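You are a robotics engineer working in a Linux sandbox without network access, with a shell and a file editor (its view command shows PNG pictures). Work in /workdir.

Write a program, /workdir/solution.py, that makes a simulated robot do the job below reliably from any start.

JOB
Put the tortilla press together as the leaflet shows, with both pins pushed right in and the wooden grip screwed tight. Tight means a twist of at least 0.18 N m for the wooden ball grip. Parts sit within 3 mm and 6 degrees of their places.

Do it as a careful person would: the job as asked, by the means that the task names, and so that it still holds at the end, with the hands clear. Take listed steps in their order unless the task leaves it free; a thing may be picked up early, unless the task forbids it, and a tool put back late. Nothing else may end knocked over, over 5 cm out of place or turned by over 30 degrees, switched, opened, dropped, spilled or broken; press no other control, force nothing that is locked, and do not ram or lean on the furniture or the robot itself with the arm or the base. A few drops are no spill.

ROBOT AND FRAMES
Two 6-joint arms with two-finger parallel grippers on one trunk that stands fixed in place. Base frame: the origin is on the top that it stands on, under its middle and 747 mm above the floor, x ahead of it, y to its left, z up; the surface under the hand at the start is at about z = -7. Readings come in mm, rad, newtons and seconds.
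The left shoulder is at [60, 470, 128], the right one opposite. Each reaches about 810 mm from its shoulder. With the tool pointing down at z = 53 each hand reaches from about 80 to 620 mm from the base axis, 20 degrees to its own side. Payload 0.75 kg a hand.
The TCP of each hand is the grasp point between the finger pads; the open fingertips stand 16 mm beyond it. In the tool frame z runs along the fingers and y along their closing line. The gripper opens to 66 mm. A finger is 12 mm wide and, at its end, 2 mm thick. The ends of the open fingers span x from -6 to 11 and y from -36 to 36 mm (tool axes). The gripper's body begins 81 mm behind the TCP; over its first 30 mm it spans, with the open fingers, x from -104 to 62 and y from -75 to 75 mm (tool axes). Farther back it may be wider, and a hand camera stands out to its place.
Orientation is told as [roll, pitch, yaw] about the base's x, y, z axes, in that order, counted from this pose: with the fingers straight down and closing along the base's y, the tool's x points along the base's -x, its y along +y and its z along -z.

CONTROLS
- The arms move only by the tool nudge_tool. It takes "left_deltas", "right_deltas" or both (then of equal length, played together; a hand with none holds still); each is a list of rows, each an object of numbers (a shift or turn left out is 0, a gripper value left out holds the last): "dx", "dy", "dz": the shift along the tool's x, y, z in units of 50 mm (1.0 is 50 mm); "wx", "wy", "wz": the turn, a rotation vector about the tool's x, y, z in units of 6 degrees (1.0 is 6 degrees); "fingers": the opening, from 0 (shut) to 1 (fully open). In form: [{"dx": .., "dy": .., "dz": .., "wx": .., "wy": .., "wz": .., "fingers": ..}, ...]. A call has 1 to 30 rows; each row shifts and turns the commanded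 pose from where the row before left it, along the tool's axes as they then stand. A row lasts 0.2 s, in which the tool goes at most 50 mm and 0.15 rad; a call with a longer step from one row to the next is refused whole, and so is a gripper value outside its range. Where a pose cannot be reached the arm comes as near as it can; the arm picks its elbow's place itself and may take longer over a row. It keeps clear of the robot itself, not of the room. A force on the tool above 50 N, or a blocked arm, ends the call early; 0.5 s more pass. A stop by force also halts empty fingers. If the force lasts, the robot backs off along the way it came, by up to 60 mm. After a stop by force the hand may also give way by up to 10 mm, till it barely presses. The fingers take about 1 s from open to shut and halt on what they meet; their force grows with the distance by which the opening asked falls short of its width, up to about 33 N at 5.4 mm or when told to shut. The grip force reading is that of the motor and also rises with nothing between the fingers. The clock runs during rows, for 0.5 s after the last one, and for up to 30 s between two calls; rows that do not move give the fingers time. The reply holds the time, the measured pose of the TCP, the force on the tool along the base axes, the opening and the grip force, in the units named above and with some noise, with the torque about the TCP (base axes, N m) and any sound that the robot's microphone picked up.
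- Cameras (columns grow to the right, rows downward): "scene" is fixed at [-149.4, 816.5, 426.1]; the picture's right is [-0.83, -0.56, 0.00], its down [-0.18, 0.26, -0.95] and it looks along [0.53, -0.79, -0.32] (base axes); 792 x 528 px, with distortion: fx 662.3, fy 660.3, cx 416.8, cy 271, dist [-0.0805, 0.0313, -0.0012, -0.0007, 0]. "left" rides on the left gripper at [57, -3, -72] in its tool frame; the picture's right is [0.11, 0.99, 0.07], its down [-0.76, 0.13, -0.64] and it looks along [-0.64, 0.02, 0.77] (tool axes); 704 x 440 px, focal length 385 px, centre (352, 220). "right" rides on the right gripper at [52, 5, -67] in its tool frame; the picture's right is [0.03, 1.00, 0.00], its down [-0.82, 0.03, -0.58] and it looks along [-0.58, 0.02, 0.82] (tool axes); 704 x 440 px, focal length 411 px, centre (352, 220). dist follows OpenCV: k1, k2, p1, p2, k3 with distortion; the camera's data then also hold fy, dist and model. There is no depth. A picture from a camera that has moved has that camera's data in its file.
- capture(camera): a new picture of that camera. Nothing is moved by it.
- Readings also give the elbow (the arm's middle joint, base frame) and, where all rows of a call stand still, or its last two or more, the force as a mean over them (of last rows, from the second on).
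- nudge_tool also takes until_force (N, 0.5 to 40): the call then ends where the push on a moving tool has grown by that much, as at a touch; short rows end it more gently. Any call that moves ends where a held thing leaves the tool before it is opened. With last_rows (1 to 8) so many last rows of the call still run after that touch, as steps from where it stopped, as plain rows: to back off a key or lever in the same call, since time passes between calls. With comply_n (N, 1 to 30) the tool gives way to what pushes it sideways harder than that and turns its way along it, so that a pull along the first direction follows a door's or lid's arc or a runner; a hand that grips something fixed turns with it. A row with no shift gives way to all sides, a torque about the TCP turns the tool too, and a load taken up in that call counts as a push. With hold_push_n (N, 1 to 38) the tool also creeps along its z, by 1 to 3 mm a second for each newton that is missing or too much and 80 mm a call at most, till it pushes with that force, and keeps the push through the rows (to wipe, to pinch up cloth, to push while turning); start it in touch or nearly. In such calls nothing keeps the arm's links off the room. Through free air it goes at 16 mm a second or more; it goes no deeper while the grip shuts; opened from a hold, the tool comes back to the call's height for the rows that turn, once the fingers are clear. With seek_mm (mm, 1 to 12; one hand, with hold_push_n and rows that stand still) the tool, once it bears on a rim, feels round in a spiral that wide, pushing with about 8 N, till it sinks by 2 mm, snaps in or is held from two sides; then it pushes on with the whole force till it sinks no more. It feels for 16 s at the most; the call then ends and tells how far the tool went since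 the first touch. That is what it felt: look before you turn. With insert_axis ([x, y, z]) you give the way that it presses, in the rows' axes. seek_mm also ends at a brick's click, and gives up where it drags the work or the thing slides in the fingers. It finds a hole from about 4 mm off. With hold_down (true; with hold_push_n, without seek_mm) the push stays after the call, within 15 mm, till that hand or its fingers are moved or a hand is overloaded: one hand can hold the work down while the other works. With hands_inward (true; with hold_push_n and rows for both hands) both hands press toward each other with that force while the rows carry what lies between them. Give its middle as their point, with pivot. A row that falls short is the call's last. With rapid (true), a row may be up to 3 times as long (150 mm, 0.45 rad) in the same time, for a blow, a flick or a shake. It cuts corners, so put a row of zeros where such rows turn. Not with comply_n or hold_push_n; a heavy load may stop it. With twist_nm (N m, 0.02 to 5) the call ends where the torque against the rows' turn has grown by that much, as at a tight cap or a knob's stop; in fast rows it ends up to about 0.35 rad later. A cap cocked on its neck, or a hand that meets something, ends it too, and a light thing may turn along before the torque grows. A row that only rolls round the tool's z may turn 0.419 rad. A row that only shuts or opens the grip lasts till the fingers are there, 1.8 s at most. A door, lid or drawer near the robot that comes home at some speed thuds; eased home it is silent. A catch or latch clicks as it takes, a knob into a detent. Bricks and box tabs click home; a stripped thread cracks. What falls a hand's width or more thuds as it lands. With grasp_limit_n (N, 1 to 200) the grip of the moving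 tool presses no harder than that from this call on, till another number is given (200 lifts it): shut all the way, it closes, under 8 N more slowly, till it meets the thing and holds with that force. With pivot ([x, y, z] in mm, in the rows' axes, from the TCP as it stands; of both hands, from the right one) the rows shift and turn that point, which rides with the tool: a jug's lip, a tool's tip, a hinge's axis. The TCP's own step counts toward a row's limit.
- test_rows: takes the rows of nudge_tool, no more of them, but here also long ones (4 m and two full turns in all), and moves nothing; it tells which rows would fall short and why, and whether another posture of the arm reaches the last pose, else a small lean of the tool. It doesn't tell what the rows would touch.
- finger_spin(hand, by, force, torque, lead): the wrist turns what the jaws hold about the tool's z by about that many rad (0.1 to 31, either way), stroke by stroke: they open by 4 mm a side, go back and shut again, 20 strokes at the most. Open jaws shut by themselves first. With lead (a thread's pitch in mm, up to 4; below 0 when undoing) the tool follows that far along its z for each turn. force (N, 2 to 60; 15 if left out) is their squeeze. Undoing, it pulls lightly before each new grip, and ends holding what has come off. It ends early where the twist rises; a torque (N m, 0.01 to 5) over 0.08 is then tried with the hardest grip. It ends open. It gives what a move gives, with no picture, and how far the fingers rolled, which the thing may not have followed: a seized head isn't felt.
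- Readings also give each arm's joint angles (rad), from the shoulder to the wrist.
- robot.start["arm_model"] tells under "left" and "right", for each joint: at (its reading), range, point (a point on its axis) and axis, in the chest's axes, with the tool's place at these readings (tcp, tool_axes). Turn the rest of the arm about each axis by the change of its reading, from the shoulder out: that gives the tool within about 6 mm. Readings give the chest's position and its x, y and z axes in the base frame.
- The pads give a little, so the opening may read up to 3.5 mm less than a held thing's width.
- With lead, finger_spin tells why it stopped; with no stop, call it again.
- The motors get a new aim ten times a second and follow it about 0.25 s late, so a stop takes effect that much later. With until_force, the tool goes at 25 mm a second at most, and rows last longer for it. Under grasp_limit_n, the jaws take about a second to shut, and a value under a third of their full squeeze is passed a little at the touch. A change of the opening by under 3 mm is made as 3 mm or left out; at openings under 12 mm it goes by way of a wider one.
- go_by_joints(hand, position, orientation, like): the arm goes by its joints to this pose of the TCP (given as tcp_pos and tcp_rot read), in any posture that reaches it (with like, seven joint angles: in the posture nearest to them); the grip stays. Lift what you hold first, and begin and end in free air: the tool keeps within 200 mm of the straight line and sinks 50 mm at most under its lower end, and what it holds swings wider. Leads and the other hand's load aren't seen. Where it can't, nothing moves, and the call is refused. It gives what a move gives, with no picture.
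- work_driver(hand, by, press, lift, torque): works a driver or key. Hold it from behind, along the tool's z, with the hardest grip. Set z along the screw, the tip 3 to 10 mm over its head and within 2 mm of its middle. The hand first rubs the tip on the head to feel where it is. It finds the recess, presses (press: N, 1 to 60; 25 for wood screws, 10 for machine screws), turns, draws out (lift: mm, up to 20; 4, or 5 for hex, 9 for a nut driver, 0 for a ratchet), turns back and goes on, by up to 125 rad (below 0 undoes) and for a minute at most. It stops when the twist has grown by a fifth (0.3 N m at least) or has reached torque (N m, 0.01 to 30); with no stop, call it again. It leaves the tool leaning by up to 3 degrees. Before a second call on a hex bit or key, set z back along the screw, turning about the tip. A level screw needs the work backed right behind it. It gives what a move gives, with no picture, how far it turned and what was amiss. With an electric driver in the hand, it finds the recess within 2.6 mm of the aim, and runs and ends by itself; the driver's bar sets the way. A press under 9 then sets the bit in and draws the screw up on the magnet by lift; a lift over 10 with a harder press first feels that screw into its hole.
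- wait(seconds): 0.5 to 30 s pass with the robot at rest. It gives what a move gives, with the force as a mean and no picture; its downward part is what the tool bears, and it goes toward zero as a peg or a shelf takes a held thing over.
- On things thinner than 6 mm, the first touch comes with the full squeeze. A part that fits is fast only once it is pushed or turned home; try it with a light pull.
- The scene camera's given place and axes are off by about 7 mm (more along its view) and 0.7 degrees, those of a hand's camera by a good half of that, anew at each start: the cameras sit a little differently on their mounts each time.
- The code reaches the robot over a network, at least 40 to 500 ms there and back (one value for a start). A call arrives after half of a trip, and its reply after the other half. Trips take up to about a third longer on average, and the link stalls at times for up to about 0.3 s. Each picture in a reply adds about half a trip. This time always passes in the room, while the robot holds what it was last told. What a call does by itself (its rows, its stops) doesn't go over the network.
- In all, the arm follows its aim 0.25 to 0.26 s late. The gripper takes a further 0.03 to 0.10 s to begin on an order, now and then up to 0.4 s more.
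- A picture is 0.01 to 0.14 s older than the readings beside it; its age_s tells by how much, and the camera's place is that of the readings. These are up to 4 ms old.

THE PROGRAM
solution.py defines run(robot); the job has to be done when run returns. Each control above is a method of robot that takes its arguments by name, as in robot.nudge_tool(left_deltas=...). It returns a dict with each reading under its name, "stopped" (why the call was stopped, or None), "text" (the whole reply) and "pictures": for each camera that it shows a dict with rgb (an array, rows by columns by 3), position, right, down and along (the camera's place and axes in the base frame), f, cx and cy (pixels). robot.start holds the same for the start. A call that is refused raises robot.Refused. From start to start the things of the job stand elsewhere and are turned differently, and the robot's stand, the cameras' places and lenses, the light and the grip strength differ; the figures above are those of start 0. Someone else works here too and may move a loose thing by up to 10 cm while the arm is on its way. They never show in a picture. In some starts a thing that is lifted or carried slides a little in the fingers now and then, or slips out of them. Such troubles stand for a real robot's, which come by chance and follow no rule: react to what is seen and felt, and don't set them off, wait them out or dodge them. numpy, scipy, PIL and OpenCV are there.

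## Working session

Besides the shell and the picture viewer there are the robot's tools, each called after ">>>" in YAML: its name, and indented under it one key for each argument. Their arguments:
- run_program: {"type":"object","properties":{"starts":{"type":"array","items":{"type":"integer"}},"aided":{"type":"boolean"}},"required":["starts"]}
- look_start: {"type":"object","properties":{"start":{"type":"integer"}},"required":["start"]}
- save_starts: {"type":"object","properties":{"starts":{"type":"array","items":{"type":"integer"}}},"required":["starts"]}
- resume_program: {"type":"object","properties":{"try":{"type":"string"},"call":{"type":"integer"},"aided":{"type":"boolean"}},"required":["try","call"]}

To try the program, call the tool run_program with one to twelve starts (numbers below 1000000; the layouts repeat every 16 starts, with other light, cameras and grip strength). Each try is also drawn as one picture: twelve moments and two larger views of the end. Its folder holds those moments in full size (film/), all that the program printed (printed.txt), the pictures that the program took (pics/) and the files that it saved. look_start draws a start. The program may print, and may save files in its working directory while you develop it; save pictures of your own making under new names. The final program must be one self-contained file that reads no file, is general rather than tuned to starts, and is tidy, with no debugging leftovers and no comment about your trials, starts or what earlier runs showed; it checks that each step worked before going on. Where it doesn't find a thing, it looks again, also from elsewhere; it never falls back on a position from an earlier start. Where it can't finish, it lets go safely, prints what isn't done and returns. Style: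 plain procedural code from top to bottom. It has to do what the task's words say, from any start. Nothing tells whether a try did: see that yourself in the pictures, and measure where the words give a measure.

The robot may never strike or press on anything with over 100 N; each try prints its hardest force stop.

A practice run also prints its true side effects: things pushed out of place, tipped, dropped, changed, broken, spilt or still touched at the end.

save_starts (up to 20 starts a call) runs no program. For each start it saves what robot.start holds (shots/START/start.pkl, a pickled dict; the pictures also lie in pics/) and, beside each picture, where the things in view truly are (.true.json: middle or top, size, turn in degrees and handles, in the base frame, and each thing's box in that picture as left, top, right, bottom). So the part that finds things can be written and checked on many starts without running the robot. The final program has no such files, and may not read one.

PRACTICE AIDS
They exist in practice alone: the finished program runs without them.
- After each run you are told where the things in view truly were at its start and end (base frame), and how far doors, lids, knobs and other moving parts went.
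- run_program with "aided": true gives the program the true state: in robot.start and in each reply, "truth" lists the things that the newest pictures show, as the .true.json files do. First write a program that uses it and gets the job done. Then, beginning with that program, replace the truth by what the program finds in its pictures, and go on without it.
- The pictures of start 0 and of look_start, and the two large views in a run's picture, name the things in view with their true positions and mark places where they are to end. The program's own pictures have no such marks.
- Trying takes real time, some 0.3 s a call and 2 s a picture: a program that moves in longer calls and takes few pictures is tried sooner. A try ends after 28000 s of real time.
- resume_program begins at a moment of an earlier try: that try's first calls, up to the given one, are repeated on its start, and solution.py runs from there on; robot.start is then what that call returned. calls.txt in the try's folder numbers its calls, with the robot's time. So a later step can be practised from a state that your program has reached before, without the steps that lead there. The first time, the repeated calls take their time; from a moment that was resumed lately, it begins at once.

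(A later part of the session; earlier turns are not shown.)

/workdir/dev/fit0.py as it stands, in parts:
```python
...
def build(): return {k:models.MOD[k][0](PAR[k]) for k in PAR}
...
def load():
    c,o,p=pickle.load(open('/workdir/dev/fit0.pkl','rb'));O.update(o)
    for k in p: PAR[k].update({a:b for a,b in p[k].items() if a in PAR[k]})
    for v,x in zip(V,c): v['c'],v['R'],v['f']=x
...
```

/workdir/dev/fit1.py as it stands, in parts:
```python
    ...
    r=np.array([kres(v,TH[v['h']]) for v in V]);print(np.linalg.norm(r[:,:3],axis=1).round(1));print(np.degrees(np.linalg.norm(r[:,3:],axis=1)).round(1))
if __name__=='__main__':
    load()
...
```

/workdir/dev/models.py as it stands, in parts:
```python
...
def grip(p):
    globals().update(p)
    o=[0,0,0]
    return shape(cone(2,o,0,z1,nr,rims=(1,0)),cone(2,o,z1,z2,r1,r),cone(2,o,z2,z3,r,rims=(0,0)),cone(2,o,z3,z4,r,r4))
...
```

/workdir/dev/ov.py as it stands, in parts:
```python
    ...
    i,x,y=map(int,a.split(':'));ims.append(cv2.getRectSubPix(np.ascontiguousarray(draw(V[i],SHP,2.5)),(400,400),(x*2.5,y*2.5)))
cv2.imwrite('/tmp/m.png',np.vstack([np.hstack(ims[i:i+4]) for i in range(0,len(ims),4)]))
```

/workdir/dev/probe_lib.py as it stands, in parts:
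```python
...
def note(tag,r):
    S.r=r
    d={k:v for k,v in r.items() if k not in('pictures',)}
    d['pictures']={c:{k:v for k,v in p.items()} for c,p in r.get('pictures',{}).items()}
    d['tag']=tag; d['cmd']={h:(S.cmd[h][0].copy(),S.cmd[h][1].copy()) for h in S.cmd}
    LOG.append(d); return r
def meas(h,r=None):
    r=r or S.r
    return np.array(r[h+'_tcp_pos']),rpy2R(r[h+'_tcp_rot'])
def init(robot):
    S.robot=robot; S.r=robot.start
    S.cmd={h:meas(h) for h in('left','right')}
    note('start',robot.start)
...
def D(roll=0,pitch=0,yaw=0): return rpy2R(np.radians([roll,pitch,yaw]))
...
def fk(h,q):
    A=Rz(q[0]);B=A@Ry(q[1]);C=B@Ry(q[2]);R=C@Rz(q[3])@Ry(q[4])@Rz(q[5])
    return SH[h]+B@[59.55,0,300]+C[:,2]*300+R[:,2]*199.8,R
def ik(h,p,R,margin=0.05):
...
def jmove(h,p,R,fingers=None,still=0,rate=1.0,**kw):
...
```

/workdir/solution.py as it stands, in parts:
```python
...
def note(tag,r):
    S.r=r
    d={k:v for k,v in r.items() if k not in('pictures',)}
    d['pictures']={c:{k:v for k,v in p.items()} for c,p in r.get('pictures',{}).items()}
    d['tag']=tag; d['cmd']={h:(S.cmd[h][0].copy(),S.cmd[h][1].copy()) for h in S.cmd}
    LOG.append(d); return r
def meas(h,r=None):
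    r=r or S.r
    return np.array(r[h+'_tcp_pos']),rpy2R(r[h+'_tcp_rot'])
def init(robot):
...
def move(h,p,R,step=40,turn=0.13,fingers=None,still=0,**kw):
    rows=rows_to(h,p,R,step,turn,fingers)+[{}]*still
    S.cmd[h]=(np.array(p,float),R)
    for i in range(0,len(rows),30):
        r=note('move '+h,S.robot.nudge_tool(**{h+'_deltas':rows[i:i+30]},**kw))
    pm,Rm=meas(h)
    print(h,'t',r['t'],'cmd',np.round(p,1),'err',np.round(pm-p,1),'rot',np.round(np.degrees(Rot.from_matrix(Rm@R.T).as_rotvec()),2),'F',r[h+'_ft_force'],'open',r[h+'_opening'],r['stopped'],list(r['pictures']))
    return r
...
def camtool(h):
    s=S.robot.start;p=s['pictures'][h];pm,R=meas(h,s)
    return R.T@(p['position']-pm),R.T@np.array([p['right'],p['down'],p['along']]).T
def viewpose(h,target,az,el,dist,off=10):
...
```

```bash
cd /workdir; cat > dev/p1_core.py <<'E'
"""Puts the tortilla press together: top plate, pin, lever, pin, ball grip.

Edge models of the parts are fitted to the pictures of the hand cameras. One Kalman filter
holds the poses of the parts, their size and the errors of both arms and cameras.
Lengths are in mm and angles in rad; a pose is a 4 x 4 matrix in the robot's base frame.
"""
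import cv2
import numpy as np
from scipy.spatial import ConvexHull
from scipy.spatial.transform import Rotation

X, Y, Z = np.eye(3)
ZERO = np.zeros(3)
DEG = np.pi / 180
HANDS = ("left", "right")
OTHER = {"left": "right", "right": "left"}
SIDE = {"left": 1, "right": -1}
PINS = ("first pin", "second pin")
PARTS = ("base", "plate", "lever", "grip") + PINS

W = {}  # all that the program knows at the moment; filled by begin()


# ---------------------------------------------------------------- poses

def unit(v):
    return v / (np.linalg.norm(v, axis=-1, keepdims=True) + 1e-12)


def length(v):
    return float(np.linalg.norm(v))


def wrap(angle):
    return (angle + np.pi) % (2 * np.pi) - np.pi


def heading(v):
    return np.arctan2(v[1], v[0])


def pose(shift=ZERO, rotation=ZERO):
    T = np.eye(4)
    T[:3, :3] = cv2.Rodrigues(np.array(rotation, float))[0]
    T[:3, 3] = shift
    return T


def turn(rotation):
    return pose(ZERO, rotation)


def inv(T):
    return np.linalg.inv(T)


def apply(T, points):
    return np.asarray(points) @ T[:3, :3].T + T[:3, 3]


def rotation_of(T):
    return Rotation.from_matrix(T[:3, :3]).as_rotvec()


def raised(T, height):
    return pose(height * Z) @ T


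# ---------------------------------------------------------------- shapes of the parts
# A solid is (edges, planes). An edge row holds a point, its tangent, and for the contour of a
# round body its signed radius and taper. A plane row holds an outward normal and an offset.

def spread(a, b, gap):
    count = max(2, round(abs(b - a) / gap))
    return a + (b - a) * (np.arange(count) + 0.5) / count


def line(a, b, gap):
    a, b = np.array(a, float), np.array(b, float)
    return np.array([[*(a + t * (b - a)), *unit(b - a), 0, 0]
                     for t in spread(0, 1, gap / length(b - a))])


def box(low, high, gap=3.0):
    low, high = np.array(low, float), np.array(high, float)
    corners = [np.where([i & 1, i & 2, i & 4], high, low) for i in range(8)]
    edges = [line(corners[i], corners[i | bit], gap)
             for i in range(8) for bit in (1, 2, 4) if not i & bit]
    return np.vstack(edges), np.vstack([np.c_[np.eye(3), high], np.c_[-np.eye(3), -low]])


def ring(axis, centre, radius, gap=2.0):
    angles = spread(0, 2 * np.pi, gap / radius)[:, None]
    out = np.cos(angles) * np.roll(axis, 1) + np.sin(angles) * np.roll(axis, 2)
    return np.c_[centre + radius * out, np.cross(axis, out), 0 * out[:, :2]], np.zeros((0, 4))


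def cone(axis, centre, ends, radii, gap=2.0, rims=(0, 1)):
    centre = np.array(centre, float)
    taper = (radii[1] - radii[0]) / (ends[1] - ends[0])
    edges = [ring(axis, centre + axis * ends[i], radii[i], gap)[0] for i in rims]
    edges += [[[*(centre + axis * t), *axis, side * (radii[0] + taper * (t - ends[0])), taper]]
              for t in spread(*ends, gap) for side in (1, -1)]
    facets = 48 if radii[0] > 30 else 16
    normals = ring(axis, ZERO, 1.0, 2 * np.pi / facets)[0][:, :3] - taper * axis
    offsets = normals @ (centre + axis * ends[0]) + radii[0] * np.cos(np.pi / facets)
    lids = [[*axis, centre @ axis + ends[1]], [*-axis, -centre @ axis - ends[0]]]
    return np.vstack(edges), np.vstack([np.c_[normals, offsets] / np.hypot(1, taper), lids])


def shape(*solids):
    return {"edges": np.vstack([edges for edges, _ in solids]),
            "hulls": [planes for _, planes in solids if len(planes)]}


# The base's y runs from its tall ears to its low ears; the pins go in from its +x side.
LOW_HINGE = np.array([0, 97.2, 28.6])
TALL_HINGE = np.array([0, -97.3, 53.6])
EAR_FACE = 23.1
KNUCKLE = np.array([0, 97.3, 8.9])
STUD_TOP = np.array([0, 201.9, 16.0])
PIN_TIP = np.array([53.8, 0, 0])
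PIN_SHOULDER = 8.9


def base_shape():
    solids = [cone(Z, ZERO, (11.5, 18.7), (81, 81), 5),
              box((-22.8, 70, 10.2), (22.8, 111.8, 17.6)),
              box((-22.8, -111.8, 10.2), (22.8, -70, 17.6)),
              box((-14, 107.2, 16), (14, 111.3, 28.3)),
              box((-9.2, -111.4, 16), (9.2, -107.5, 53.2))]
    for hinge, inner in ((LOW_HINGE, 13.5), (TALL_HINGE, 8.7)):
        for a, b in ((inner, EAR_FACE), (-EAR_FACE, -inner)):
            edges, planes = cone(X, hinge, (a, b), (8.75, 8.75))
            solids.append((edges[edges[:, 2] > hinge[2] - 0.01], planes))
            edges, planes = box((a, hinge[1] - 8.75, 16), (b, hinge[1] + 8.75, hinge[2]), 2.5)
            solids.append((edges[edges[:, 5] > 0.5], planes))
        solids += [ring(X, hinge + x * X, 4.25, 1.2) for x in (EAR_FACE, inner)]
        solids.append(cone(X, hinge, (-25.3, -EAR_FACE), (7.1, 7.1), rims=(0,)))
    return shape(*solids)


PIN_SHAPE = shape(cone(X, ZERO, (-PIN_SHOULDER, PIN_SHOULDER), (8.7, 8.7)),
                  cone(X, ZERO, (PIN_SHOULDER, 49), (2.7, 2.7), rims=()),
                  cone(X, ZERO, (49, PIN_TIP[0]), (2.7, 1.6), 1.2, rims=(1,)))
SHAPES = {
    "base": base_shape(),
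    "plate": shape(cone(Z, ZERO, (0, 4.2), (79, 79), 5, rims=(1,)),
                   cone(Z, ZERO, (4.2, 6.8), (79, 76.4), 5, rims=(1,)),
                   box((-5.6, -65.7, 6.8), (5.6, 71.1, 24.2), 4),
                   box((-12, 67.6, 3.8), (12, 92, 14.2)),
                   cone(X, KNUCKLE, (-12.2, 12.2), (8.7, 8.7)),
                   ring(X, KNUCKLE + 12.2 * X, 4.1, 1.5), ring(X, KNUCKLE - 12.2 * X, 4.1, 1.5)),
    "lever": shape(box((-6.6, 5, -8.6), (6.6, 193, 4.3), 5),
                   cone(X, ZERO, (-7.6, 7.6), (8.7, 8.7)),
                   ring(X, 7.6 * X, 4.1, 1.5), ring(X, -7.6 * X, 4.1, 1.5),
                   cone(Z, STUD_TOP * Y, (-8.8, 5.3), (12.2, 12.2)),
                   cone(Z, STUD_TOP * Y, (5.3, STUD_TOP[2]), (2.6, 2.6), 1.5)),
    "grip": shape(cone(Z, ZERO, (0, 13.8), (10.2, 10.2), rims=(0,)),
                  cone(Z, ZERO, (13.8, 17.2), (12.2, 15.7), rims=(1,)),
                  cone(Z, ZERO, (17.2, 31), (15.7, 15.7), rims=()),
                  cone(Z, ZERO, (31, 34.6), (15.7, 13))),
    "first pin": PIN_SHAPE,
    "second pin": PIN_SHAPE,
}

# One finger in the tool's axes, with y counted outward from its pad.
FINGER_EDGES = np.vstack([line((-2.6, 0.3, 13), (-14.7, 3.6, -21.7), 1.5),
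                          line((-0.6, 0, 16.3), (5.7, 0, 16.5), 0.7),
                          line((9.3, 2.7, 13.3), (15, 15, -15.3), 1.3)])
FINGER_BODIES = (np.array([(-1.4, 0, 16.3), (6.5, 0, 16.5), (7, 1.5, 16), (-26, 6.6, -54),
                           (16.4, 17.8, -22), (16.4, 4, -22), (-26, 34, -54)]),
                 np.array([(16, 6, -30), (16, 24, -30), (10, 32, -40), (-10, 44, -54),
                           (-24, 8, -54), (18, 26, -50), (18, 7, -50)]))
HAND_BODY = box((-104, -75, -130), (62, 75, -81), 25)


def both_fingers(points, opening):
    return [(points + opening / 2 * Y) * [1, side, 1] for side in (1, -1)]


def outline(edges, eye):
    """The points and tangents of the edges, with the contours as they appear from eye."""
    points, tangents = edges[:, :3].copy(), edges[:, 3:6].copy()
    real = np.ones(len(edges), bool)
    i = np.flatnonzero(edges[:, 6])
    axis, radius, taper = tangents[i], edges[i, 6:7], edges[i, 7:8]
    along = ((eye - points[i]) * axis).sum(1, keepdims=True)
    across = eye - points[i] - along * axis
    cos = (abs(radius) + taper * along) / (np.linalg.norm(across, axis=1, keepdims=True) + 1e-9)
    real[i] = abs(cos[:, 0]) < 0.98
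    cos, across = cos.clip(-1, 1), unit(across)
    out = cos * across + np.sign(radius) * np.sqrt(1 - cos ** 2) * np.cross(axis, across)
    points[i] += abs(radius) * out
    tangents[i] = axis + taper * out
    return points[real], tangents[real]


def hidden(hulls, eye, points, grow=-0.15):
    """Which points lie in or behind one of the convex hulls."""
    result = np.zeros(len(points), bool)
    for planes in hulls:
        rate = (points - eye) @ planes[:, :3].T
        rate[abs(rate) < 1e-9] = 1e-9
        t = (planes[:, 3] + grow - planes[:, :3] @ eye) / rate
        enter = np.where(rate < 0, t, 0).max(1, initial=0)
        result |= enter < np.where(rate > 0, t, 1).min(1, initial=1)
    return result


# ---------------------------------------------------------------- the arms

SHOULDER = {hand: np.array([60, 470 * SIDE[hand], 128.0]) for hand in HANDS}
UPPER_ARM = np.array([59.55, 0, 300])
FOREARM = 300.0
HAND_LENGTH = 199.8
JOINT_LOW = np.array([-2.0, -1.7, 0.55, -2.9, 0.25, -2.95])
JOINT_HIGH = np.array([2.0, 1.17, 2.9, 2.9, 2.12, 2.95])
JOINT_SAG = np.array([0, 0.012, 0, 0, 0, 0])
JOINT_LAG = np.array([0.005, 0.0135, 0.005, 0.004, 0.005, 0.006])


def chain(hand, q):
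    """The tool's pose at these joint angles, and each joint's twist about the origin."""
    waist = turn(q[0] * Z)
    upper = waist @ turn(q[1] * Y)
    fore = upper @ pose(UPPER_ARM, q[2] * Y) @ turn(q[3] * Z)
    wrist = fore @ pose(FOREARM * Z, q[4] * Y)
    joints = ((waist, 2), (upper, 1), (upper @ pose(UPPER_ARM), 1), (fore, 2), (wrist, 1), (wrist, 2))
    points = np.array([T[:3, 3] for T, _ in joints]) + SHOULDER[hand]
    axes = np.array([T[:3, i] for T, i in joints])
    tool = pose(SHOULDER[hand]) @ wrist @ pose(HAND_LENGTH * Z, q[5] * Z)
    return tool, np.c_[np.cross(points, axes), axes].T


def solve_arm(hand, tool):
    """The joint angles for this pose; out of reach they leave the elbow straight."""
    wrist = apply(tool, -HAND_LENGTH * Z) - SHOULDER[hand]
    upper, crook = length(UPPER_ARM), np.arctan2(UPPER_ARM[0], UPPER_ARM[2])
    cos = (wrist @ wrist - upper ** 2 - FOREARM ** 2) / (2 * upper * FOREARM)
    bend = np.arccos(np.clip(cos, -1, 1))
    lean = (np.arctan2(length(wrist[:2]), wrist[2]) - crook
            - np.arctan2(FOREARM * np.sin(bend), upper + FOREARM * np.cos(bend)))
    M = (turn(heading(wrist) * Z) @ turn((lean + bend + crook) * Y)).T @ tool
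    return np.array([heading(wrist), lean, bend + crook, np.arctan2(M[1, 2], M[0, 2]),
                     np.arccos(np.clip(M[2, 2], -1, 1)), np.arctan2(M[2, 1], -M[2, 0])])


def joints_for(hand, goal):
    """The joint readings at which the tool truly is at goal."""
    est = W["est"]
    return solve_arm(hand, inv(est[hand + " foot"]) @ goal @ inv(est[hand])) - est[hand + " joints"]


def joint_margin(hand, *goals):
    q = np.array([joints_for(hand, goal) for goal in goals])
    return min((q - JOINT_LOW).min(), (JOINT_HIGH - q).min())


# ---------------------------------------------------------------- the filter

NODES = [hand + end for hand in HANDS for end in (" foot", " joints", "", " camera")] + list(PARTS)
SLOT = {name: slice(6 * i, 6 * i + 6) for i, name in enumerate(NODES)}
STATES = 6 * len(NODES) + 1  # the last one is the size of the parts
WANDER = np.array([1.0, 1.0, 1.0, 0.004, 0.004, 0.004])  # what the joint offsets don't explain


def size():
    return W["est"]["size"]


def place(name, est, joints):
    """The pose of a node, and how each of the filter's states would twist it."""
    if name in HANDS:
        foot, basis = place(name + " foot", est, joints)
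        tool, basis[:, SLOT[name + " joints"]] = chain(name, joints[name] + est[name + " joints"])
        T = foot @ tool
    elif W["parent"].get(name):
        T, basis = place(W["parent"][name], est, joints)
    else:
        T, basis = np.eye(4), np.zeros((6, STATES))
    T = T @ est[name]
    R = T[:3, :3]
    basis[:, SLOT[name]] = np.block([[R, np.cross(T[:3, 3], R.T).T], [0 * R, R]])
    return T, basis


def where(name):
    return place(name, W["est"], W["joints"])[0]


def spot(name, point):
    """Where a point of a part's model is."""
    return apply(where(name), size() * np.array(point))


def corrected(est, change):
    new = {"size": est["size"] * (1 + change[-1])}
    for name in est.keys() - {"size"}:
        step = change[SLOT[name]]
        new[name] = est[name] + step if est[name].ndim == 1 else est[name] @ pose(step[:3], step[3:])
    return new


def loosen(name, shift, rotation):
    """Makes a pose less certain, along and about its own axes."""
    W["cov"][SLOT[name], SLOT[name]] += np.diag(np.r_[shift + ZERO, rotation + ZERO] ** 2)


def assume(name, value, shift, rotation, parent=None):
    W["est"][name], W["parent"][name] = value, parent
    W["cov"][SLOT[name], :] = W["cov"][:, SLOT[name]] = 0
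    loosen(name, shift, rotation)


def attach(name, parent):
    """From now on the part rides with parent; with None it lies still."""
    T, before = place(name, W["est"], W["joints"])
    W["est"][name], W["parent"][name] = (inv(where(parent)) @ T if parent else T), parent
    after = place(name, W["est"], W["joints"])[1]
    change = np.eye(STATES)
    change[SLOT[name]] += np.linalg.solve(after[:, SLOT[name]], before - after)
    W["cov"] = change @ W["cov"] @ change.T


def weigh(jacobian, misfit, weight):
    """The change of the states, and their covariance, after these measurements."""
    cov = np.linalg.solve(np.eye(STATES) + W["cov"] @ (jacobian.T * weight) @ jacobian, W["cov"])
    return cov @ (jacobian.T @ (weight * misfit)), (cov + cov.T) / 2


def read(reply):
    """Takes in the readings of a reply."""
    W["reply"] = reply
    for hand in HANDS:
        tool = pose(reply[hand + "_tcp_pos"],
                    Rotation.from_euler("xyz", reply[hand + "_tcp_rot"]).as_rotvec())
        q = solve_arm(hand, tool @ turn(np.pi * Y))
        keep = np.exp(-length(q - W["joints"].get(hand, q)) / 0.7 - 0.01)
        W["joints"] = {**W["joints"], hand: q}
        W["est"][hand] = pose(keep * W["est"][hand][:3, 3], keep * rotation_of(W["est"][hand]))
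        W["cov"][SLOT[hand], :] *= keep
        W["cov"][:, SLOT[hand]] *= keep
        loosen(hand, *np.split(WANDER * np.sqrt(1 - keep ** 2), 2))
    return reply


def opening(hand):
    return W["reply"][hand + "_opening"]


def begin(robot):
    W.update(robot=robot, est={"size": 1.03}, parent={}, joints={}, cov=np.zeros((STATES, STATES)),
             lead={hand: -JOINT_SAG for hand in HANDS})
    W["cov"][-1, -1] = 0.04 ** 2
    for hand in HANDS:
        assume(hand + " foot", np.eye(4), 5, 0.003)
        assume(hand + " joints", np.array([0, 0.01, 0, 0, 0.04, 0]), 0.012, (0.025, 0.04, 0.025))
        assume(hand, np.eye(4), WANDER[:3], WANDER[3:])
    read(robot.start)
    for hand in HANDS:
        picture = robot.start["pictures"][hand]
        axes = np.array([picture["right"], picture["down"], picture["along"]]).T
        mount = inv(chain(hand, W["joints"][hand])[0]) @ pose(picture["position"], rotation_of(axes))
        assume(hand + " camera", mount, (2.5, 2.5, 5), 0.005, hand)


# ---------------------------------------------------------------- seeing

CONTRASTS = np.array([[1 / 3, 1 / 3, 1 / 3], [-1.2, 1.2, 0], [0, 0.8, -0.8]], np.float32)
BINS = 8


def project(shot, camera, points):
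    local = (points - camera[:3, 3]) @ camera[:3, :3]
    return local[..., :2] / np.maximum(local[..., 2:], 1) * shot["f"] + shot["centre"]


def sample(image, pixels):
    return cv2.remap(image, pixels.astype(np.float32), None, cv2.INTER_LINEAR)


def snap(hand):
    """A new picture of a hand's camera, with its edges worked out."""
    picture = W["robot"].capture(camera=hand)["pictures"][hand]
    shot = {"hand": hand, "joints": W["joints"], "opening": {h: opening(h) for h in HANDS},
            "f": picture["f"], "centre": np.array([picture["cx"], picture["cy"]]) - 0.5,
            "rgb": cv2.GaussianBlur(np.float32(picture["rgb"]), (0, 0), 0.8), "maps": {}}
    level = 32 * (cv2.GaussianBlur(shot["rgb"], (0, 0), 5) + 14)
    gx = cv2.transform(cv2.Scharr(shot["rgb"], cv2.CV_32F, 1, 0) / level, CONTRASTS)
    gy = cv2.transform(cv2.Scharr(shot["rgb"], cv2.CV_32F, 0, 1) / level, CONTRASTS)
    xx, xy, yy = (np.einsum("ijk,ijk->ij", a, b) for a, b in ((gx, gx), (gx, gy), (gy, gy)))
    clutter = cv2.GaussianBlur(np.sqrt(xx + yy), (0, 0), 4) ** 2 + 0.012 ** 2
    shot["tensor"] = np.dstack([xx, xy, yy, clutter])
    fingers = np.zeros(xx.shape, np.uint8)
    for body in FINGER_BODIES:
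        for points in both_fingers(body, opening(hand)):
            pixels = project(shot, W["est"][hand + " camera"], points)
            cv2.fillConvexPoly(fingers, cv2.convexHull(np.int32(pixels.round())), 1)
    shot["free"] = np.float32(1 - cv2.dilate(fingers, np.ones((9, 9), np.uint8)))
    return shot


def edge_strength(tensor, nx, ny):
    """The gradient's energy along a normal, and how much like a sharp edge that is (0 to 1)."""
    energy = (tensor[..., 0] * nx * nx + 2 * tensor[..., 1] * nx * ny + tensor[..., 2] * ny * ny).clip(0)
    share = energy / (tensor[..., 0] + tensor[..., 2] + 1e-7)
    return energy, share ** 4 * energy / (energy + tensor[..., 3])


def edge_maps(shot, reach, masked):
    """For each direction, how near each pixel is to an edge of that direction."""
    if (reach, masked) not in shot["maps"]:
        if "plain" not in shot["maps"]:
            shot["maps"]["plain"] = [edge_strength(shot["tensor"], float(np.cos(a)), float(np.sin(a)))[1] ** 2
                                     for a in np.arange(BINS) * np.pi / BINS]
        kernel = np.ones((2 * reach - 1, 2 * reach - 1), np.uint8)
        maps = [cv2.dilate(m * shot["free"] if masked else m, kernel) for m in shot["maps"]["plain"]]
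        shot["maps"][reach, masked] = np.array([np.pad(cv2.GaussianBlur(m, (0, 0), 0.7 * reach), 1)
                                                for m in maps])
    return shot["maps"][reach, masked]


def edge_score(maps, pixels, normals):
    """How well each set of pixels lies on edges with these normals."""
    bins = np.rint(np.arctan2(normals[..., 1], normals[..., 0]) * BINS / np.pi).astype(int) % BINS
    columns = (pixels[..., 0] + 1.5).clip(0, maps.shape[2] - 1).astype(int)
    rows = (pixels[..., 1] + 1.5).clip(0, maps.shape[1] - 1).astype(int)
    return maps[bins, rows, columns].mean(-1)


def in_sight(shot, name, est):
    """The edge points of a part that nothing hides, and their tangents, in its own axes."""
    hand, scale = shot["hand"], est["size"]
    if name == hand:
        return (np.vstack(both_fingers(FINGER_EDGES[:, :3], shot["opening"][hand])),
                np.vstack(both_fingers(FINGER_EDGES[:, 3:6], 0)))
    camera = place(hand + " camera", est, shot["joints"])[0]
    T, eye = place(name, est, shot["joints"])[0], camera[:3, 3]
    points, tangents = outline(SHAPES[name]["edges"], apply(inv(T), eye) / scale)
    world = apply(T, points * scale)
    pixels = project(shot, camera, world)
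    seen = np.flatnonzero((sample(shot["free"], pixels[None])[0] > 0.5)
                          & (abs(pixels - shot["centre"]) < shot["centre"] - 3).all(1))
    for other in PARTS:
        if other in est:
            back = inv(place(other, est, shot["joints"])[0])
            seen = seen[~hidden(SHAPES[other]["hulls"], apply(back, eye) / scale,
                                apply(back, world[seen]) / scale)]
    back = inv(place(OTHER[hand], est, shot["joints"])[0])
    hulls = [ConvexHull(finger).equations * [1, 1, 1, -1] for body in FINGER_BODIES
             for finger in both_fingers(body, shot["opening"][OTHER[hand]])]
    seen = seen[~hidden(hulls, apply(back, eye), apply(back, world[seen]), 1.0)]
    return points[seen], tangents[seen]


def predict(shot, name, est, points, tangents):
    """The pixels of these edge points, their normals, and how the states would move the pixels."""
    camera, camera_basis = place(shot["hand"] + " camera", est, shot["joints"])
    T, basis = place(name, est, shot["joints"])
    world = apply(T, points * (est["size"] if name in PARTS else 1))
    pixels = project(shot, camera, world)
    along = unit(project(shot, camera, world + 0.01 * tangents @ T[:3, :3].T) - pixels)
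    depth = (world - camera[:3, 3]) @ camera[:3, 2]
    slope = ((shot["f"] * camera[:3, :2].T - (pixels - shot["centre"])[..., None] * camera[:3, 2])
             / depth[:, None, None])
    motion = np.concatenate([slope, np.cross(world[:, None], slope)], 2) @ (basis - camera_basis)
    if name in PARTS:
        motion[..., -1] = (slope * (world - T[:3, 3])[:, None]).sum(2)
    return pixels, along[:, ::-1] * [1, -1], motion


def nearest_edges(shot, pixels, normals, blur):
    """How far along each normal the likeliest edge lies, how sure that is, and how strong."""
    steps = np.arange(-3 * blur - 1, 3 * blur + 1.1, 0.5)
    tensor = sample(shot["tensor"], pixels[:, None] + steps[:, None] * normals[:, None])
    energy, strength = edge_strength(tensor, normals[:, :1], normals[:, 1:])
    slope = cv2.GaussianBlur(np.sqrt(energy), (5, 1), 1.0)
    before, here, after = slope[:, :-2], slope[:, 1:-1], slope[:, 2:]
    peak = (here > before) & (here >= after)
    offsets = steps[1:-1] + 0.25 * peak * (before - after) / np.minimum(before - 2 * here + after, -1e-9)
    odds = peak * strength[:, 1:-1] ** 2 * np.exp(-0.5 * (offsets / blur) ** 2)
    best = np.arange(len(pixels)), odds.argmax(1)
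    return offsets[best], odds[best] / (odds.sum(1) + 0.15), odds[best]


def likely_changes(shot, name, points, tangents):
    """Searches all that the filter deems possible for changes that put the model on edges."""
    skip = max(1, len(points) // 130)
    pixels, normals, motion = predict(shot, name, W["est"], points[::skip], tangents[::skip])
    values, vectors = np.linalg.eigh(W["cov"])
    root = vectors * np.sqrt(values.clip(0))
    modes, sizes, directions = np.linalg.svd(motion.reshape(-1, STATES) @ root, full_matrices=False)
    modes, sizes = np.float32(modes[:, :7] * sizes[:7]), sizes[:7] / np.sqrt(len(pixels)) + 1e-6
    if sizes[0] < 1.5:
        return [np.zeros(STATES)]
    random = np.random.default_rng(0)
    kept, width = np.zeros((1, 7)), np.where(sizes > 1.5, 1.3, 0.3)
    for reach in [r for r in (8, 4) if sizes[0] > 1.5 * r] + [2, 2, 1]:
        tried = np.repeat(kept, 3000 // len(kept), 0)
        tried = np.vstack([kept, tried + width * random.standard_normal(tried.shape)])
        moved = np.float32(pixels) + (np.float32(tried) @ modes.T).reshape(len(tried), -1, 2)
        score = edge_score(edge_maps(shot, reach, name in PARTS), moved, normals)
        kept = tried[np.argsort(0.002 * (tried ** 2).sum(1) - score)[:60]]
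        width = np.minimum(0.7, 0.6 * reach / sizes)
    return [root @ directions[:7].T @ kept[0]] + ([np.zeros(STATES)] if sizes[0] < 8 else [])


def fit(shot, name):
    """Fits a part to a picture. Gives the quality (0 to 1), the new estimates and covariance."""
    best = 0.0, W["est"], W["cov"]
    edges = in_sight(shot, name, W["est"])
    if len(edges[0]) < 15:
        return best
    for change in likely_changes(shot, name, *edges):
        for step, blur in enumerate((2.5, 2.0, 1.5, 1.5, 1.2, 1.2)):
            est = corrected(W["est"], change)
            if step % 3 == 0:
                edges = in_sight(shot, name, est)
            if len(edges[0]) < 15:
                break
            pixels, normals, motion = predict(shot, name, est, *edges)
            offsets, sure, strength = nearest_edges(shot, pixels, normals, blur)
            jacobian = np.einsum("ij,ijk->ik", normals, motion)
            weight = sure / blur ** 2 * min(0.6, 90 / len(sure))
            change, cov = weigh(jacobian, offsets + jacobian @ change, weight)
        else:
            if strength.mean() > best[0]:
                best = float(strength.mean()), corrected(W["est"], change), cov
    return best


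GOOD_FIT = 0.25


def see(shot, name):
    """Updates the filter if the part shows in the picture about where it is thought to be."""
    quality, est, cov = fit(shot, name)
    if quality > GOOD_FIT:
        W["est"], W["cov"] = est, cov
    return quality > GOOD_FIT


# ---------------------------------------------------------------- moving

def rows_along(path):
    steps = [inv(a) @ b for a, b in zip(path, path[1:])]
    return [dict(zip(("dx", "dy", "dz", "wx", "wy", "wz"),
                     np.r_[T[:3, 3] / 50, rotation_of(T) / (6 * DEG)].tolist())) for T in steps]


def nudge(hand, rows, **options):
    """Plays the rows. False if they were stopped."""
    for i in range(0, len(rows), 30):
        if read(W["robot"].nudge_tool(**{hand + "_deltas": rows[i:i + 30]}, **options))["stopped"]:
            return False
    return True


def move_joints(hand, by, step=40, **options):
    """Turns the joints, each after taking up the lead that its friction asks for."""
    q, old = W["joints"][hand], W["lead"][hand]
    lead = np.where(abs(by) > 1e-6, np.sign(by) * JOINT_LAG, old)
    start = q + JOINT_SAG + lead
    first, last = chain(hand, start)[0], chain(hand, start + by)[0]
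    count = 1
    while True:
        path = [chain(hand, q + JOINT_SAG + old)[0]]
        for t in np.arange(1, count + 1) / count:
            T = chain(hand, start + t * by)[0]
            straight = first[:3, 3] + t * (last[:3, 3] - first[:3, 3])
            T[:3, 3] = straight if abs(by).max() < 0.45 else [*T[:2, 3], max(T[2, 3], straight[2])]
            path.append(T)
        gaps = [inv(a) @ b for a, b in zip([first] + path[1:], path[1:])]
        excess = max(max(length(T[:3, 3]) / min(step, 30), length(rotation_of(T)) / 0.1) for T in gaps)
        if excess <= 1:
            break
        count = max(count + 1, int(count * excess))
    if length(path[1][:3, 3] - path[0][:3, 3]) > 45 or length(rotation_of(inv(path[0]) @ path[1])) > 0.14:
        path.insert(1, first)
    done = nudge(hand, rows_along(path), **options)
    W["lead"][hand] = np.clip(lead + by - (W["joints"][hand] - q), -JOINT_LAG, JOINT_LAG)
    moved = abs(W["joints"][hand] - q) > 0.002
    W["lead"][hand][moved] = (np.sign(W["joints"][hand] - q) * JOINT_LAG)[moved]
    return done


def move(hand, goal, step=40, **options):
    by = np.clip(joints_for(hand, goal), JOINT_LOW - 0.05, JOINT_HIGH + 0.05) - W["joints"][hand]
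    by[abs(by) < [0.001, 0.001, 0.002, 0.01, 0.01, 0.01]] = 0
    return move_joints(hand, by, step, **options)


def settle(hand, goal, point=ZERO, within=0.7, tries=7):
    """Brings a point of the tool to where goal puts it, with the arm's three big joints."""
    for _ in range(tries):
        here = apply(where(hand), point)
        miss = apply(goal, point) - here
        if length(miss) < within:
            return True
        twists = chain(hand, W["joints"][hand])[1][:, :3]
        levers = twists[:3] + np.cross(twists[3:].T, here).T
        by = np.linalg.solve(levers, miss)
        by[abs(by) * np.linalg.norm(levers, axis=0) < within / 3] = 0
        move_joints(hand, np.r_[by.clip(-0.06, 0.06), ZERO], 4)
    return False


def fingers(hand, width, **options):
    nudge(hand, [{"fingers": float(np.clip(width / 66, 0, 1))}, {}], **options)


def view_pose(hand, target, bearing, dip, distance):
    """The tool's pose from which the camera sees target just off the fingertips."""
    mount = W["est"][hand + " camera"]
    sight = unit(np.array([12, 0, 16]) - mount[:3, 3] * [1, 0, 1])
    T = turn(bearing * Z) @ turn((np.arctan2(-sight[0], sight[2]) + dip + np.pi / 2) * Y)
    return pose(target - apply(T, mount[:3, 3] * [1, 0, 1] + distance * sight)) @ T
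E
cat > dev/wrap.py <<'E'


# ================================================================ development wrapper
import pickle as _pk, copy as _cp, traceback as _tb, time as _tm, base64 as _b64, zlib as _zl
np.set_printoptions(precision=1, suppress=True, linewidth=200)
_LOG = []
_N = [0]
def _state():
    return _cp.deepcopy({k: v for k, v in W.items() if k not in ("robot", "reply", "shots")})
class _Spy:
    def __init__(s, r): s.r = r; s.start = r.start; s.Refused = r.Refused; s.truth = r.start.get("truth")
    def __getattr__(s, name):
        def call(**kw):
            r = getattr(s.r, name)(**kw); _N[0] += 1
            d = {k: v for k, v in r.items() if k != "pictures"}
            d.update(call=name, kw=kw, n=_N[0])
            if r.get("truth"): s.truth = r["truth"]
            if name == "capture":
                p = dict(r["pictures"][kw["camera"]]); p["rgb"] = cv2.imencode(".jpg", p["rgb"], [cv2.IMWRITE_JPEG_QUALITY, 98, cv2.IMWRITE_JPEG_SAMPLING_FACTOR, cv2.IMWRITE_JPEG_SAMPLING_FACTOR_444])[1]
                d.update(picture=p, state=_state(), reply={k: v for k, v in W["reply"].items() if k != "pictures"}, fits=[])
            else:
                ex = [l for l in r["text"].split("\n") if not l.startswith(("left_", "right_", "chest", "t:")) and "allow a turn" not in l and "mean" not in l]
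                if ex: print("  [%d] %s" % (_N[0], " | ".join(ex)[:400]))
            _LOG.append(d); return r
        return call
_snap, _see = snap, see
def snap(hand):
    s = _snap(hand); s["log"] = _LOG[-1]; return s
def see(shot, name, *a, **k):
    before = _state(); res = []; global fit; f0 = fit
    def f1(*a, **k): res.append(f0(*a, **k)); return res[-1]
    fit = f1
    try: ok = _see(shot, name, *a, **k)
    finally: fit = f0
    shot["log"]["fits"].append(dict(name=name, q=res[-1][0], ok=ok, before=before, est=_cp.deepcopy(res[-1][1]), parent=dict(W["parent"])))
    if not ok: print("  [%d] not seen: %s %.2f" % (shot["log"]["n"], name, res[-1][0]))
    return ok
def mark(tag):
    _LOG.append(dict(call="mark", tag=tag, n=_N[0], state=_state())); print("== %s at call %d t=%.0f" % (tag, _N[0], W["reply"]["t"]))
def restore(robot, blob):
    W.update(_pk.loads(_zl.decompress(_b64.b64decode(blob)))); W["robot"] = robot; W["reply"] = robot.start; W["shots"] = []
_TN = {"base": "tortilla press base", "plate": "press top plate", "lever": "press lever", "grip": "wooden ball grip", "first pin": "hinge pin", "second pin": "hinge pin"}
_TC = {"base": (0, 0, 31.2), "plate": (0, 13.5, 12.3), "lever": (0, 102.7, 3.7), "grip": (0, 0, 17.8), "first pin": (22.4, 0, 0), "second pin": (22.4, 0, 0)}
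def truth(name):
    c = [t for t in (W["robot"].truth or []) if t["name"] == _TN[name]]
    if name in W["est"]: c.sort(key=lambda t: length(t["centre"] - spot(name, _TC[name])))
    return c[0] if c else None
def cheat(name):
    c = [t for t in W["robot"].start["truth"] if t["name"] == _TN[name]]
    if not c: return
    t = c[-1 if name == "second pin" else 0]
    T = pose(t["centre"], (t["yaw"] + (180 if name in PINS else 0)) * DEG * Z) @ turn((np.pi if name == "grip" and t["tilt"] > 90 else 0) * X) @ pose(-np.array(_TC[name]) * size())
    flat = name in ("base", "plate")
    assume(name, T, (8, 8, 5), (0.002, 0.002, 0.05) if flat else (0.05, 0.1, 0.05))
def tell(*names):
    for n in names:
        t = truth(n); T = where(n)
        print("   ", n, "est", spot(n, _TC[n]), "yaw %.1f" % (heading(T[:3, 0]) / DEG), "true", t and (t["centre"], t["yaw"], t["tilt"]))
_run = globals().get("run")
def run(robot):
    spy = _Spy(robot); t0 = _tm.process_time()
    _LOG.append(dict(call="start", n=0, start={k: (v if k != "pictures" else {c: {a: b for a, b in p.items() if a != "rgb"} for c, p in v.items()}) for k, v in robot.start.items()}))
    try: (globals().get("trial") or _run)(spy)
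    except Exception: print(_tb.format_exc()[-1500:])
    finally:
        mark("end"); print("cpu %.0f s" % (_tm.process_time() - t0)); _pk.dump(_LOG, open("log.pkl", "wb"))
E
cat > dev/build.py <<'E'
# build.py [final | trial.py [run_dir mark]] -> solution.py
import sys,glob,pickle,base64,zlib
s='\n\n'.join(open(f).read() for f in sorted(glob.glob('/workdir/dev/p[0-9]_*.py')))
if sys.argv[1:]!=['final']:
    s+=open('/workdir/dev/wrap.py').read()
    open('/workdir/dev/lib.py','w').write(s)
    if len(sys.argv)>2:
        m=[d for d in pickle.load(open(glob.glob('/workdir/runs/'+sys.argv[2]+'*')[0]+'/log.pkl','rb')) if d['call']=='mark' and d['tag']==sys.argv[3]][-1]
        s+='\nBLOB=%r\n_N[0]=%d\n'%(base64.b64encode(zlib.compress(pickle.dumps(m['state']))),m['n']);print('resume at call',m['n'])
    if len(sys.argv)>1: s+=open(sys.argv[1]).read()
open('/workdir/solution.py','w').write(s);compile(s,'s','exec')
E
cat > dev/t_survey.py <<'E'
def trial(robot):
    begin(robot)
    for n in PARTS: cheat(n)
    move('left',view_pose('left',np.array([330,400,0]),-20*DEG,70*DEG,350))
    for hand,views in(('right',[((330,-340),40,70,350),((330,-190),65,70,350),((310,-10),70,55,360)]),('left',[((330,400),-20,70,350),((330,230),-60,70,350),((310,40),-70,55,360)])):
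        shots=[]
        for tg,az,el,d in views:
            g=view_pose(hand,np.array([*tg,0]),az*DEG,el*DEG,d);move(hand,g);shots.append(snap(hand))
            see(shots[-1],hand)
        for s in shots[::-1]:
            for n in PARTS:
                if n in W['est'] and len(in_sight(s,n,W['est'])[0])>(150 if n in('base','plate') else 50) and n not in PINS: see(s,n)
        c=spot('base',(0,0,20));b=heading(c-SHOULDER[hand])
        for az,el,d in((25,45,230),(-35,55,230)):
            g=view_pose(hand,c,b-SIDE[hand]*az*DEG,el*DEG,d)
            if joint_margin(hand,g)>0: move(hand,g);see(snap(hand),'base')
        print(hand,W['est'][hand+' joints']*1e3,W['est'][hand+' foot'][:3,3],'size %.3f'%size())
        if hand=='right':
            for d in([0,0,20],[10,0,0],[0,-10,0],[0,10,-15]):
                g=pose(d)@g;move(hand,g);e=where(hand)[:3,3]-g[:3,3];n=_N[0];ok=settle(hand,g);print(' settle',e,ok,_N[0]-n,where(hand)[:3,3]-g[:3,3])
        tg,az,el,d=views[0];move(hand,view_pose(hand,np.array([*tg,0]),az*DEG,el*DEG,d))
    W['robot'].truth=robot.start['truth'];tell(*[n for n in PARTS[:4] if n in W['est']])
E
python3 dev/build.py dev/t_survey.py
```

```text
(no output)
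```

>>> run_program:
  starts: [0]
  aided: true

```text
start 0: the program ran to its end; ended at 78 s after 53 calls; force stops 0; side effects: none; picture: runs/007_start0/film.png
truly, at the start (base frame, mm): tortilla press base middle [298.0, -46.0, 34.0], turned -80.0 degrees; press top plate middle [251.0, 152.0, 15.0], turned 121.0 degrees; hinge pin middle [330.0, -316.0, 17.0], turned -80.0 degrees; press lever middle [335.0, -199.0, 22.0], turned 102.0 degrees; hinge pin middle [422.0, -388.0, 11.0], turned -157.0 degrees; wooden ball grip middle [351.0, 332.0, 20.0], turned -158.0 degrees; green drying board middle [313.0, -43.0, 5.0], turned -80.0 degrees
truly, at the end (base frame, mm): tortilla press base middle [298.0, -46.0, 34.0], turned -80.0 degrees; press top plate middle [251.0, 152.0, 15.0], turned 121.0 degrees; hinge pin middle [330.0, -316.0, 17.0], turned -80.0 degrees; press lever middle [335.0, -199.0, 22.0], turned 102.0 degrees; hinge pin middle [422.0, -388.0, 11.0], turned -157.0 degrees; wooden ball grip middle [351.0, 332.0, 20.0], turned -158.0 degrees; green drying board middle [313.0, -43.0, 5.0], turned -80.0 degrees
solution.py:408: RuntimeWarning: invalid value encountered in divide
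  return energy, share ** 4 * energy / (energy + tensor[..., 3])
  [3] not seen: right 0.00
  [5] not seen: right 0.00
  [7] not seen: right 0.00
  [7] not seen: lever 0.00
  [3] not seen: base 0.00
  [11] not seen: base 0.00
right [ -2.5   8.4   2.8 -11.3  64.5  -2.4] [2.5 1.6 1.8] size 0.989
 settle [-2.9 -1.8  4.3] False 7 [-0.2 -1.4 -0.8]
 settle [1.2 0.6 0.3] False 7 [ 1.1  0.1 -1.1]
 settle [-2.6 -0.4  2.6] False 7 [-2.2  0.8 -0.8]
 settle [ 0.2  2.  -1.4] True 5 [ 0.  -0.4  0.2]
  [44] not seen: plate 0.00
  [50] not seen: base 0.00
  [52] not seen: base 0.00
left [ 0.4  5.7 -1.   7.4 43.3 28.1] [ 5.9 -1.   0.3] size 0.992
    base est [295.2 -45.8  33.1] yaw -80.1 true ([298.0, -46.0, 34.0], -80.0, 0)
    plate est [248.5 150.2  13.1] yaw 121.9 true ([251.0, 152.0, 15.0], 121.0, 0)
    lever est [ 331.6 -196.6   17.2] yaw 102.2 true ([335.0, -199.0, 22.0], 102.0, 0)
    grip est [347.3 329.7  18.6] yaw -158.0 true ([351.0, 332.0, 20.0], -158.0, 0)
== end at call 53 t=77
cpu 2 s
```

```bash
cd /workdir; sed -i 's|energy / (energy + tensor\[..., 3\])|energy / (energy + tensor[..., 3] + 0.012 ** 2)|; s|(0, 0), 4) \*\* 2 + 0.012 \*\* 2|(0, 0), 4) ** 2|' dev/p1_core.py; python3 dev/build.py
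cat > dev/rp.py <<'E'
import sys,glob,pickle;sys.path.insert(0,'/workdir/dev')
import lib
from lib import *
from lib import _snap,_see,_cp,_TC,_TN
def load(r): return pickle.load(open(glob.glob('/workdir/runs/%s*'%r)[0]+'/log.pkl','rb'))
class Fake:
    def __init__(s,d): s.d=d
    def capture(s,camera): return {'pictures':{camera:{**s.d['picture'],'rgb':cv2.imdecode(s.d['picture']['rgb'],1)}}}
def reshot(d,state=None):
    W.update(_cp.deepcopy(state or d['state']));W['reply']=d['reply'];W['robot']=Fake(d);W.setdefault('shots',[]);return _snap(d['kw']['camera'])
def overlay(shot,fits,z=1):
    im=cv2.resize(((shot['rgb'][:,:,::-1]/255.)**.6*255).astype(np.uint8),None,fx=z,fy=z,interpolation=cv2.INTER_CUBIC);P=[]
    for name,est,ok in fits:
        e=in_sight(shot,name,est)
        if len(e[0]):
            P=predict(shot,name,est,*e)[0]
            for u in P: cv2.circle(im,tuple((((u+.5)*z-.5)*8).round().astype(int).tolist()),8,((255,255,0) if name!='base' else (0,255,255)) if ok else (255,0,255),-1,cv2.LINE_AA,3)
    return np.ascontiguousarray(im[::-1,::-1]),((np.array([703,439])-np.median(P,0))*z if len(P) else np.array([352,220])*z)
def sheet(ims,cols,out='/tmp/m.png'):
    while len(ims)%cols: ims.append(ims[0]*0)
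    cv2.imwrite(out,np.vstack([np.hstack(ims[i:i+cols]) for i in range(0,len(ims),cols)]))
def label(im,t): cv2.putText(im,t,(3,14),0,.45,(0,0,0),3);cv2.putText(im,t,(3,14),0,.45,(255,255,255),1);return im
if __name__=='__main__':
    # rp.py zoom run:a-b run:n ...   zoom<=1 whole picture; >1 crop round the last fitted part
    z=float(sys.argv[1]);ims=[]
    for a in sys.argv[2:]:
        r,ns=a.split(':');L=load(r)
        for n in ns.split(','):
          n,_,xy=n.partition('@');lo,hi=int(n.split('-')[0]),int(n.split('-')[-1])
          for d in L:
            if d['call']=='capture' and lo<=d['n']<=hi:
                s=reshot(d)
                if d['fits']: W['parent']=d['fits'][-1]['parent']
                im,c=overlay(s,[(f['name'],f['est'],f['ok']) for f in d['fits']],max(z,1))
                if xy: c=np.array(list(map(float,xy.split('x'))))*z
                im=cv2.resize(im,None,fx=z,fy=z,interpolation=cv2.INTER_AREA) if z<=1 else cv2.getRectSubPix(im,(400,340),tuple(map(float,c)))
                ims.append(label(im,'%s:%d %s '%(r,d['n'],s['hand'][0])+' '.join('%s %.2f'%(f['name'][:3],f['q']) for f in d['fits'])))
    sheet(ims,min(len(ims),max(1,1450//ims[0].shape[1])))
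E
cat > dev/jt.py <<'E'
from rp import *
L=load(sys.argv[1]);h=sys.argv[2];a,b=int(sys.argv[3]),int(sys.argv[4])
tool=lambda r:pose(r[h+'_tcp_pos'],Rotation.from_euler('xyz',r[h+'_tcp_rot']).as_rotvec())@turn(np.pi*Y)
C=tool(L[0]['start']);qc0=qm0=solve_arm(h,C)
for d in L:
    if d['call']=='nudge_tool':
        for r in d['kw'].get(h+'_deltas',[]): C=C@pose([50*r.get(k,0) for k in('dx','dy','dz')],[6*DEG*r.get(k,0) for k in('wx','wy','wz')])
        qc,qm=solve_arm(h,C),solve_arm(h,tool(d))
        f=lambda v:' '.join('%5.1f'%x for x in v*1e3)
        if a<=d['n']<=b: print(d['n'],'dc',f(qc-qc0),'| dm',f(qm-qm0),'| lag',f((qm-qc)[:3]))
        qc0,qm0=qc,qm
E
python3 dev/jt.py 007 right 12 34
```

```text
12 dc -20.6 -45.6 -57.6  27.8  62.4 -26.9 | dm  -4.1 -35.3 -49.4  19.9  61.4 -12.0 | lag  18.2  13.6  16.8
13 dc  -4.0  44.1 -10.0  -0.3   0.9   0.3 | dm -11.0  24.1  -9.8   4.6  -1.5  -8.4 | lag  11.2  -6.4  17.0
14 dc  13.7 -35.6  12.6  -0.5  -0.6   0.2 | dm   0.6  -7.8  -7.1   2.5   1.7   0.2 | lag  -1.9  21.5  -2.7
15 dc   2.5   0.1  17.5  -0.1   0.0  -0.0 | dm   3.7  -4.6  26.6   0.4  -8.8  -1.3 | lag  -0.7  16.8   6.4
16 dc -11.6  27.5 -22.3   0.2  -0.1  -0.0 | dm  -0.2  14.2 -20.9  -0.7  10.1  -0.3 | lag  10.7   3.5   7.9
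17 dc  -1.4 -35.9  11.7   0.1  -0.5  -0.1 | dm  -2.5 -14.9  -1.9  -1.1   1.4   0.9 | lag   9.6  24.5  -5.7
18 dc  12.6  34.1   1.1  -0.5   0.4   0.3 | dm   0.9   7.9   7.4   2.0  -7.6  -1.2 | lag  -2.1  -1.8   0.6
19 dc  -0.4 -31.4  -0.4   0.1   0.1  -0.0 | dm   0.8  -2.9  -0.4  -3.2   7.5   1.6 | lag  -1.0  26.7   0.6
20 dc -28.3  41.4 -31.7   1.2   0.5 -18.0 | dm -25.7  13.6 -22.0   6.9  -3.6 -25.4 | lag   1.6  -1.1  10.3
21 dc  12.0 -29.2  13.7  -0.4   0.1   0.3 | dm   6.2  -4.6  -1.9  -2.9   3.6   1.4 | lag  -4.2  23.5  -5.4
22 dc -12.5  31.4   3.0   0.6   0.3  -0.4 | dm  -0.1   5.3   5.0  -0.4  -0.5  -0.8 | lag   8.2  -2.7  -3.4
23 dc  -3.4 -28.8 -10.3  -0.1  -0.4   0.1 | dm  -7.3  -6.6   0.3   2.0   0.7  -1.5 | lag   4.3  19.5   7.2
24 dc  14.3  32.9  -3.3  -0.3   0.6   0.1 | dm   7.2  10.7  -3.6  -2.1   1.3   1.6 | lag  -2.9  -2.7   6.9
25 dc -13.0 -31.8  11.6   0.4  -0.5  -0.2 | dm   0.7  -3.6   0.8  -2.9  -0.1   1.1 | lag  10.8  25.4  -3.9
26 dc  -1.9  -0.9   0.1   0.1  -0.0  -0.0 | dm  -0.1  -1.3   0.1   0.0   1.2  -0.2 | lag  12.7  25.0  -3.9
27 dc  -1.5  27.8 -11.2   0.1   0.3  -0.1 | dm  -6.0   2.7   0.2   4.3  -4.1   0.0 | lag   8.2  -0.1   7.5
28 dc  -3.8 -59.7  51.8   0.1  -0.0  -0.1 | dm  -2.3 -38.8  41.0   0.8  -2.9  -0.4 | lag   9.7  20.8  -3.3
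29 dc  -5.1  36.1 -13.9   0.2  -0.2  -0.1 | dm  -5.8   9.4   4.4   0.6  -1.0   0.5 | lag   9.0  -5.9  14.9
30 dc  -0.4 -27.5 -17.7  -0.2  -0.4   0.2 | dm  -0.0   2.3 -20.6  -2.2   4.2   0.7 | lag   9.3  23.9  11.9
31 dc  11.5 -28.1  20.1  -0.9  -0.4   0.5 | dm   2.6 -26.7   2.1  -2.9  -4.0   4.0 | lag   0.5  25.3  -6.1
32 dc   1.4  49.4  12.4  -0.7  -0.4   0.4 | dm   1.9  21.0  21.1  -2.0  -5.7   1.3 | lag   0.9  -3.0   2.6
33 dc  -9.4   0.3 -16.4   0.3   0.0  -0.1 | dm  -0.0   2.4  -2.2  -0.1   2.6   0.1 | lag  10.3  -0.9  16.8
34 dc  -1.6 -28.1  -5.3   0.5  -0.4  -0.2 | dm  -5.1  -8.9  -3.3   5.0  -0.2  -0.9 | lag   6.8  18.3  18.8
```

```bash
cd /workdir; cat dev/probe_lib.py > solution.py; cat >> solution.py <<'E'
def run(robot):
    init(robot)
    f=lambda a:' '.join('%.1f'%x for x in a)
    h='right';p=np.array([400,-60,120.]);R=D(0,-25,90)
    jmove(h,p,R);q=ik(h,p,R)
    def show(t,E):
        E=np.array(E);print(t)
        for j in range(6): print(' ',j,f(E[:,j]*1e3))
    E=[]
    for k in range(10):
        jmove(h,*fk(h,q-[.03,.05,.03,.03,.03,.03]));jmove(h,p,R);E.append(ik(h,*meas(h))-q)
    show('repeat',E)
    E=[]
    for k in range(24):
        jmove(h,*fk(h,q+k*.0006));E.append(ik(h,*meas(h))-q)
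    show('creep .6',E)
    E=[]
    for k in range(6):
        note('w',robot.wait(seconds=3));E.append(ik(h,*meas(h))-q)
    show('wait',E)
E
```

```text
(no output)
```

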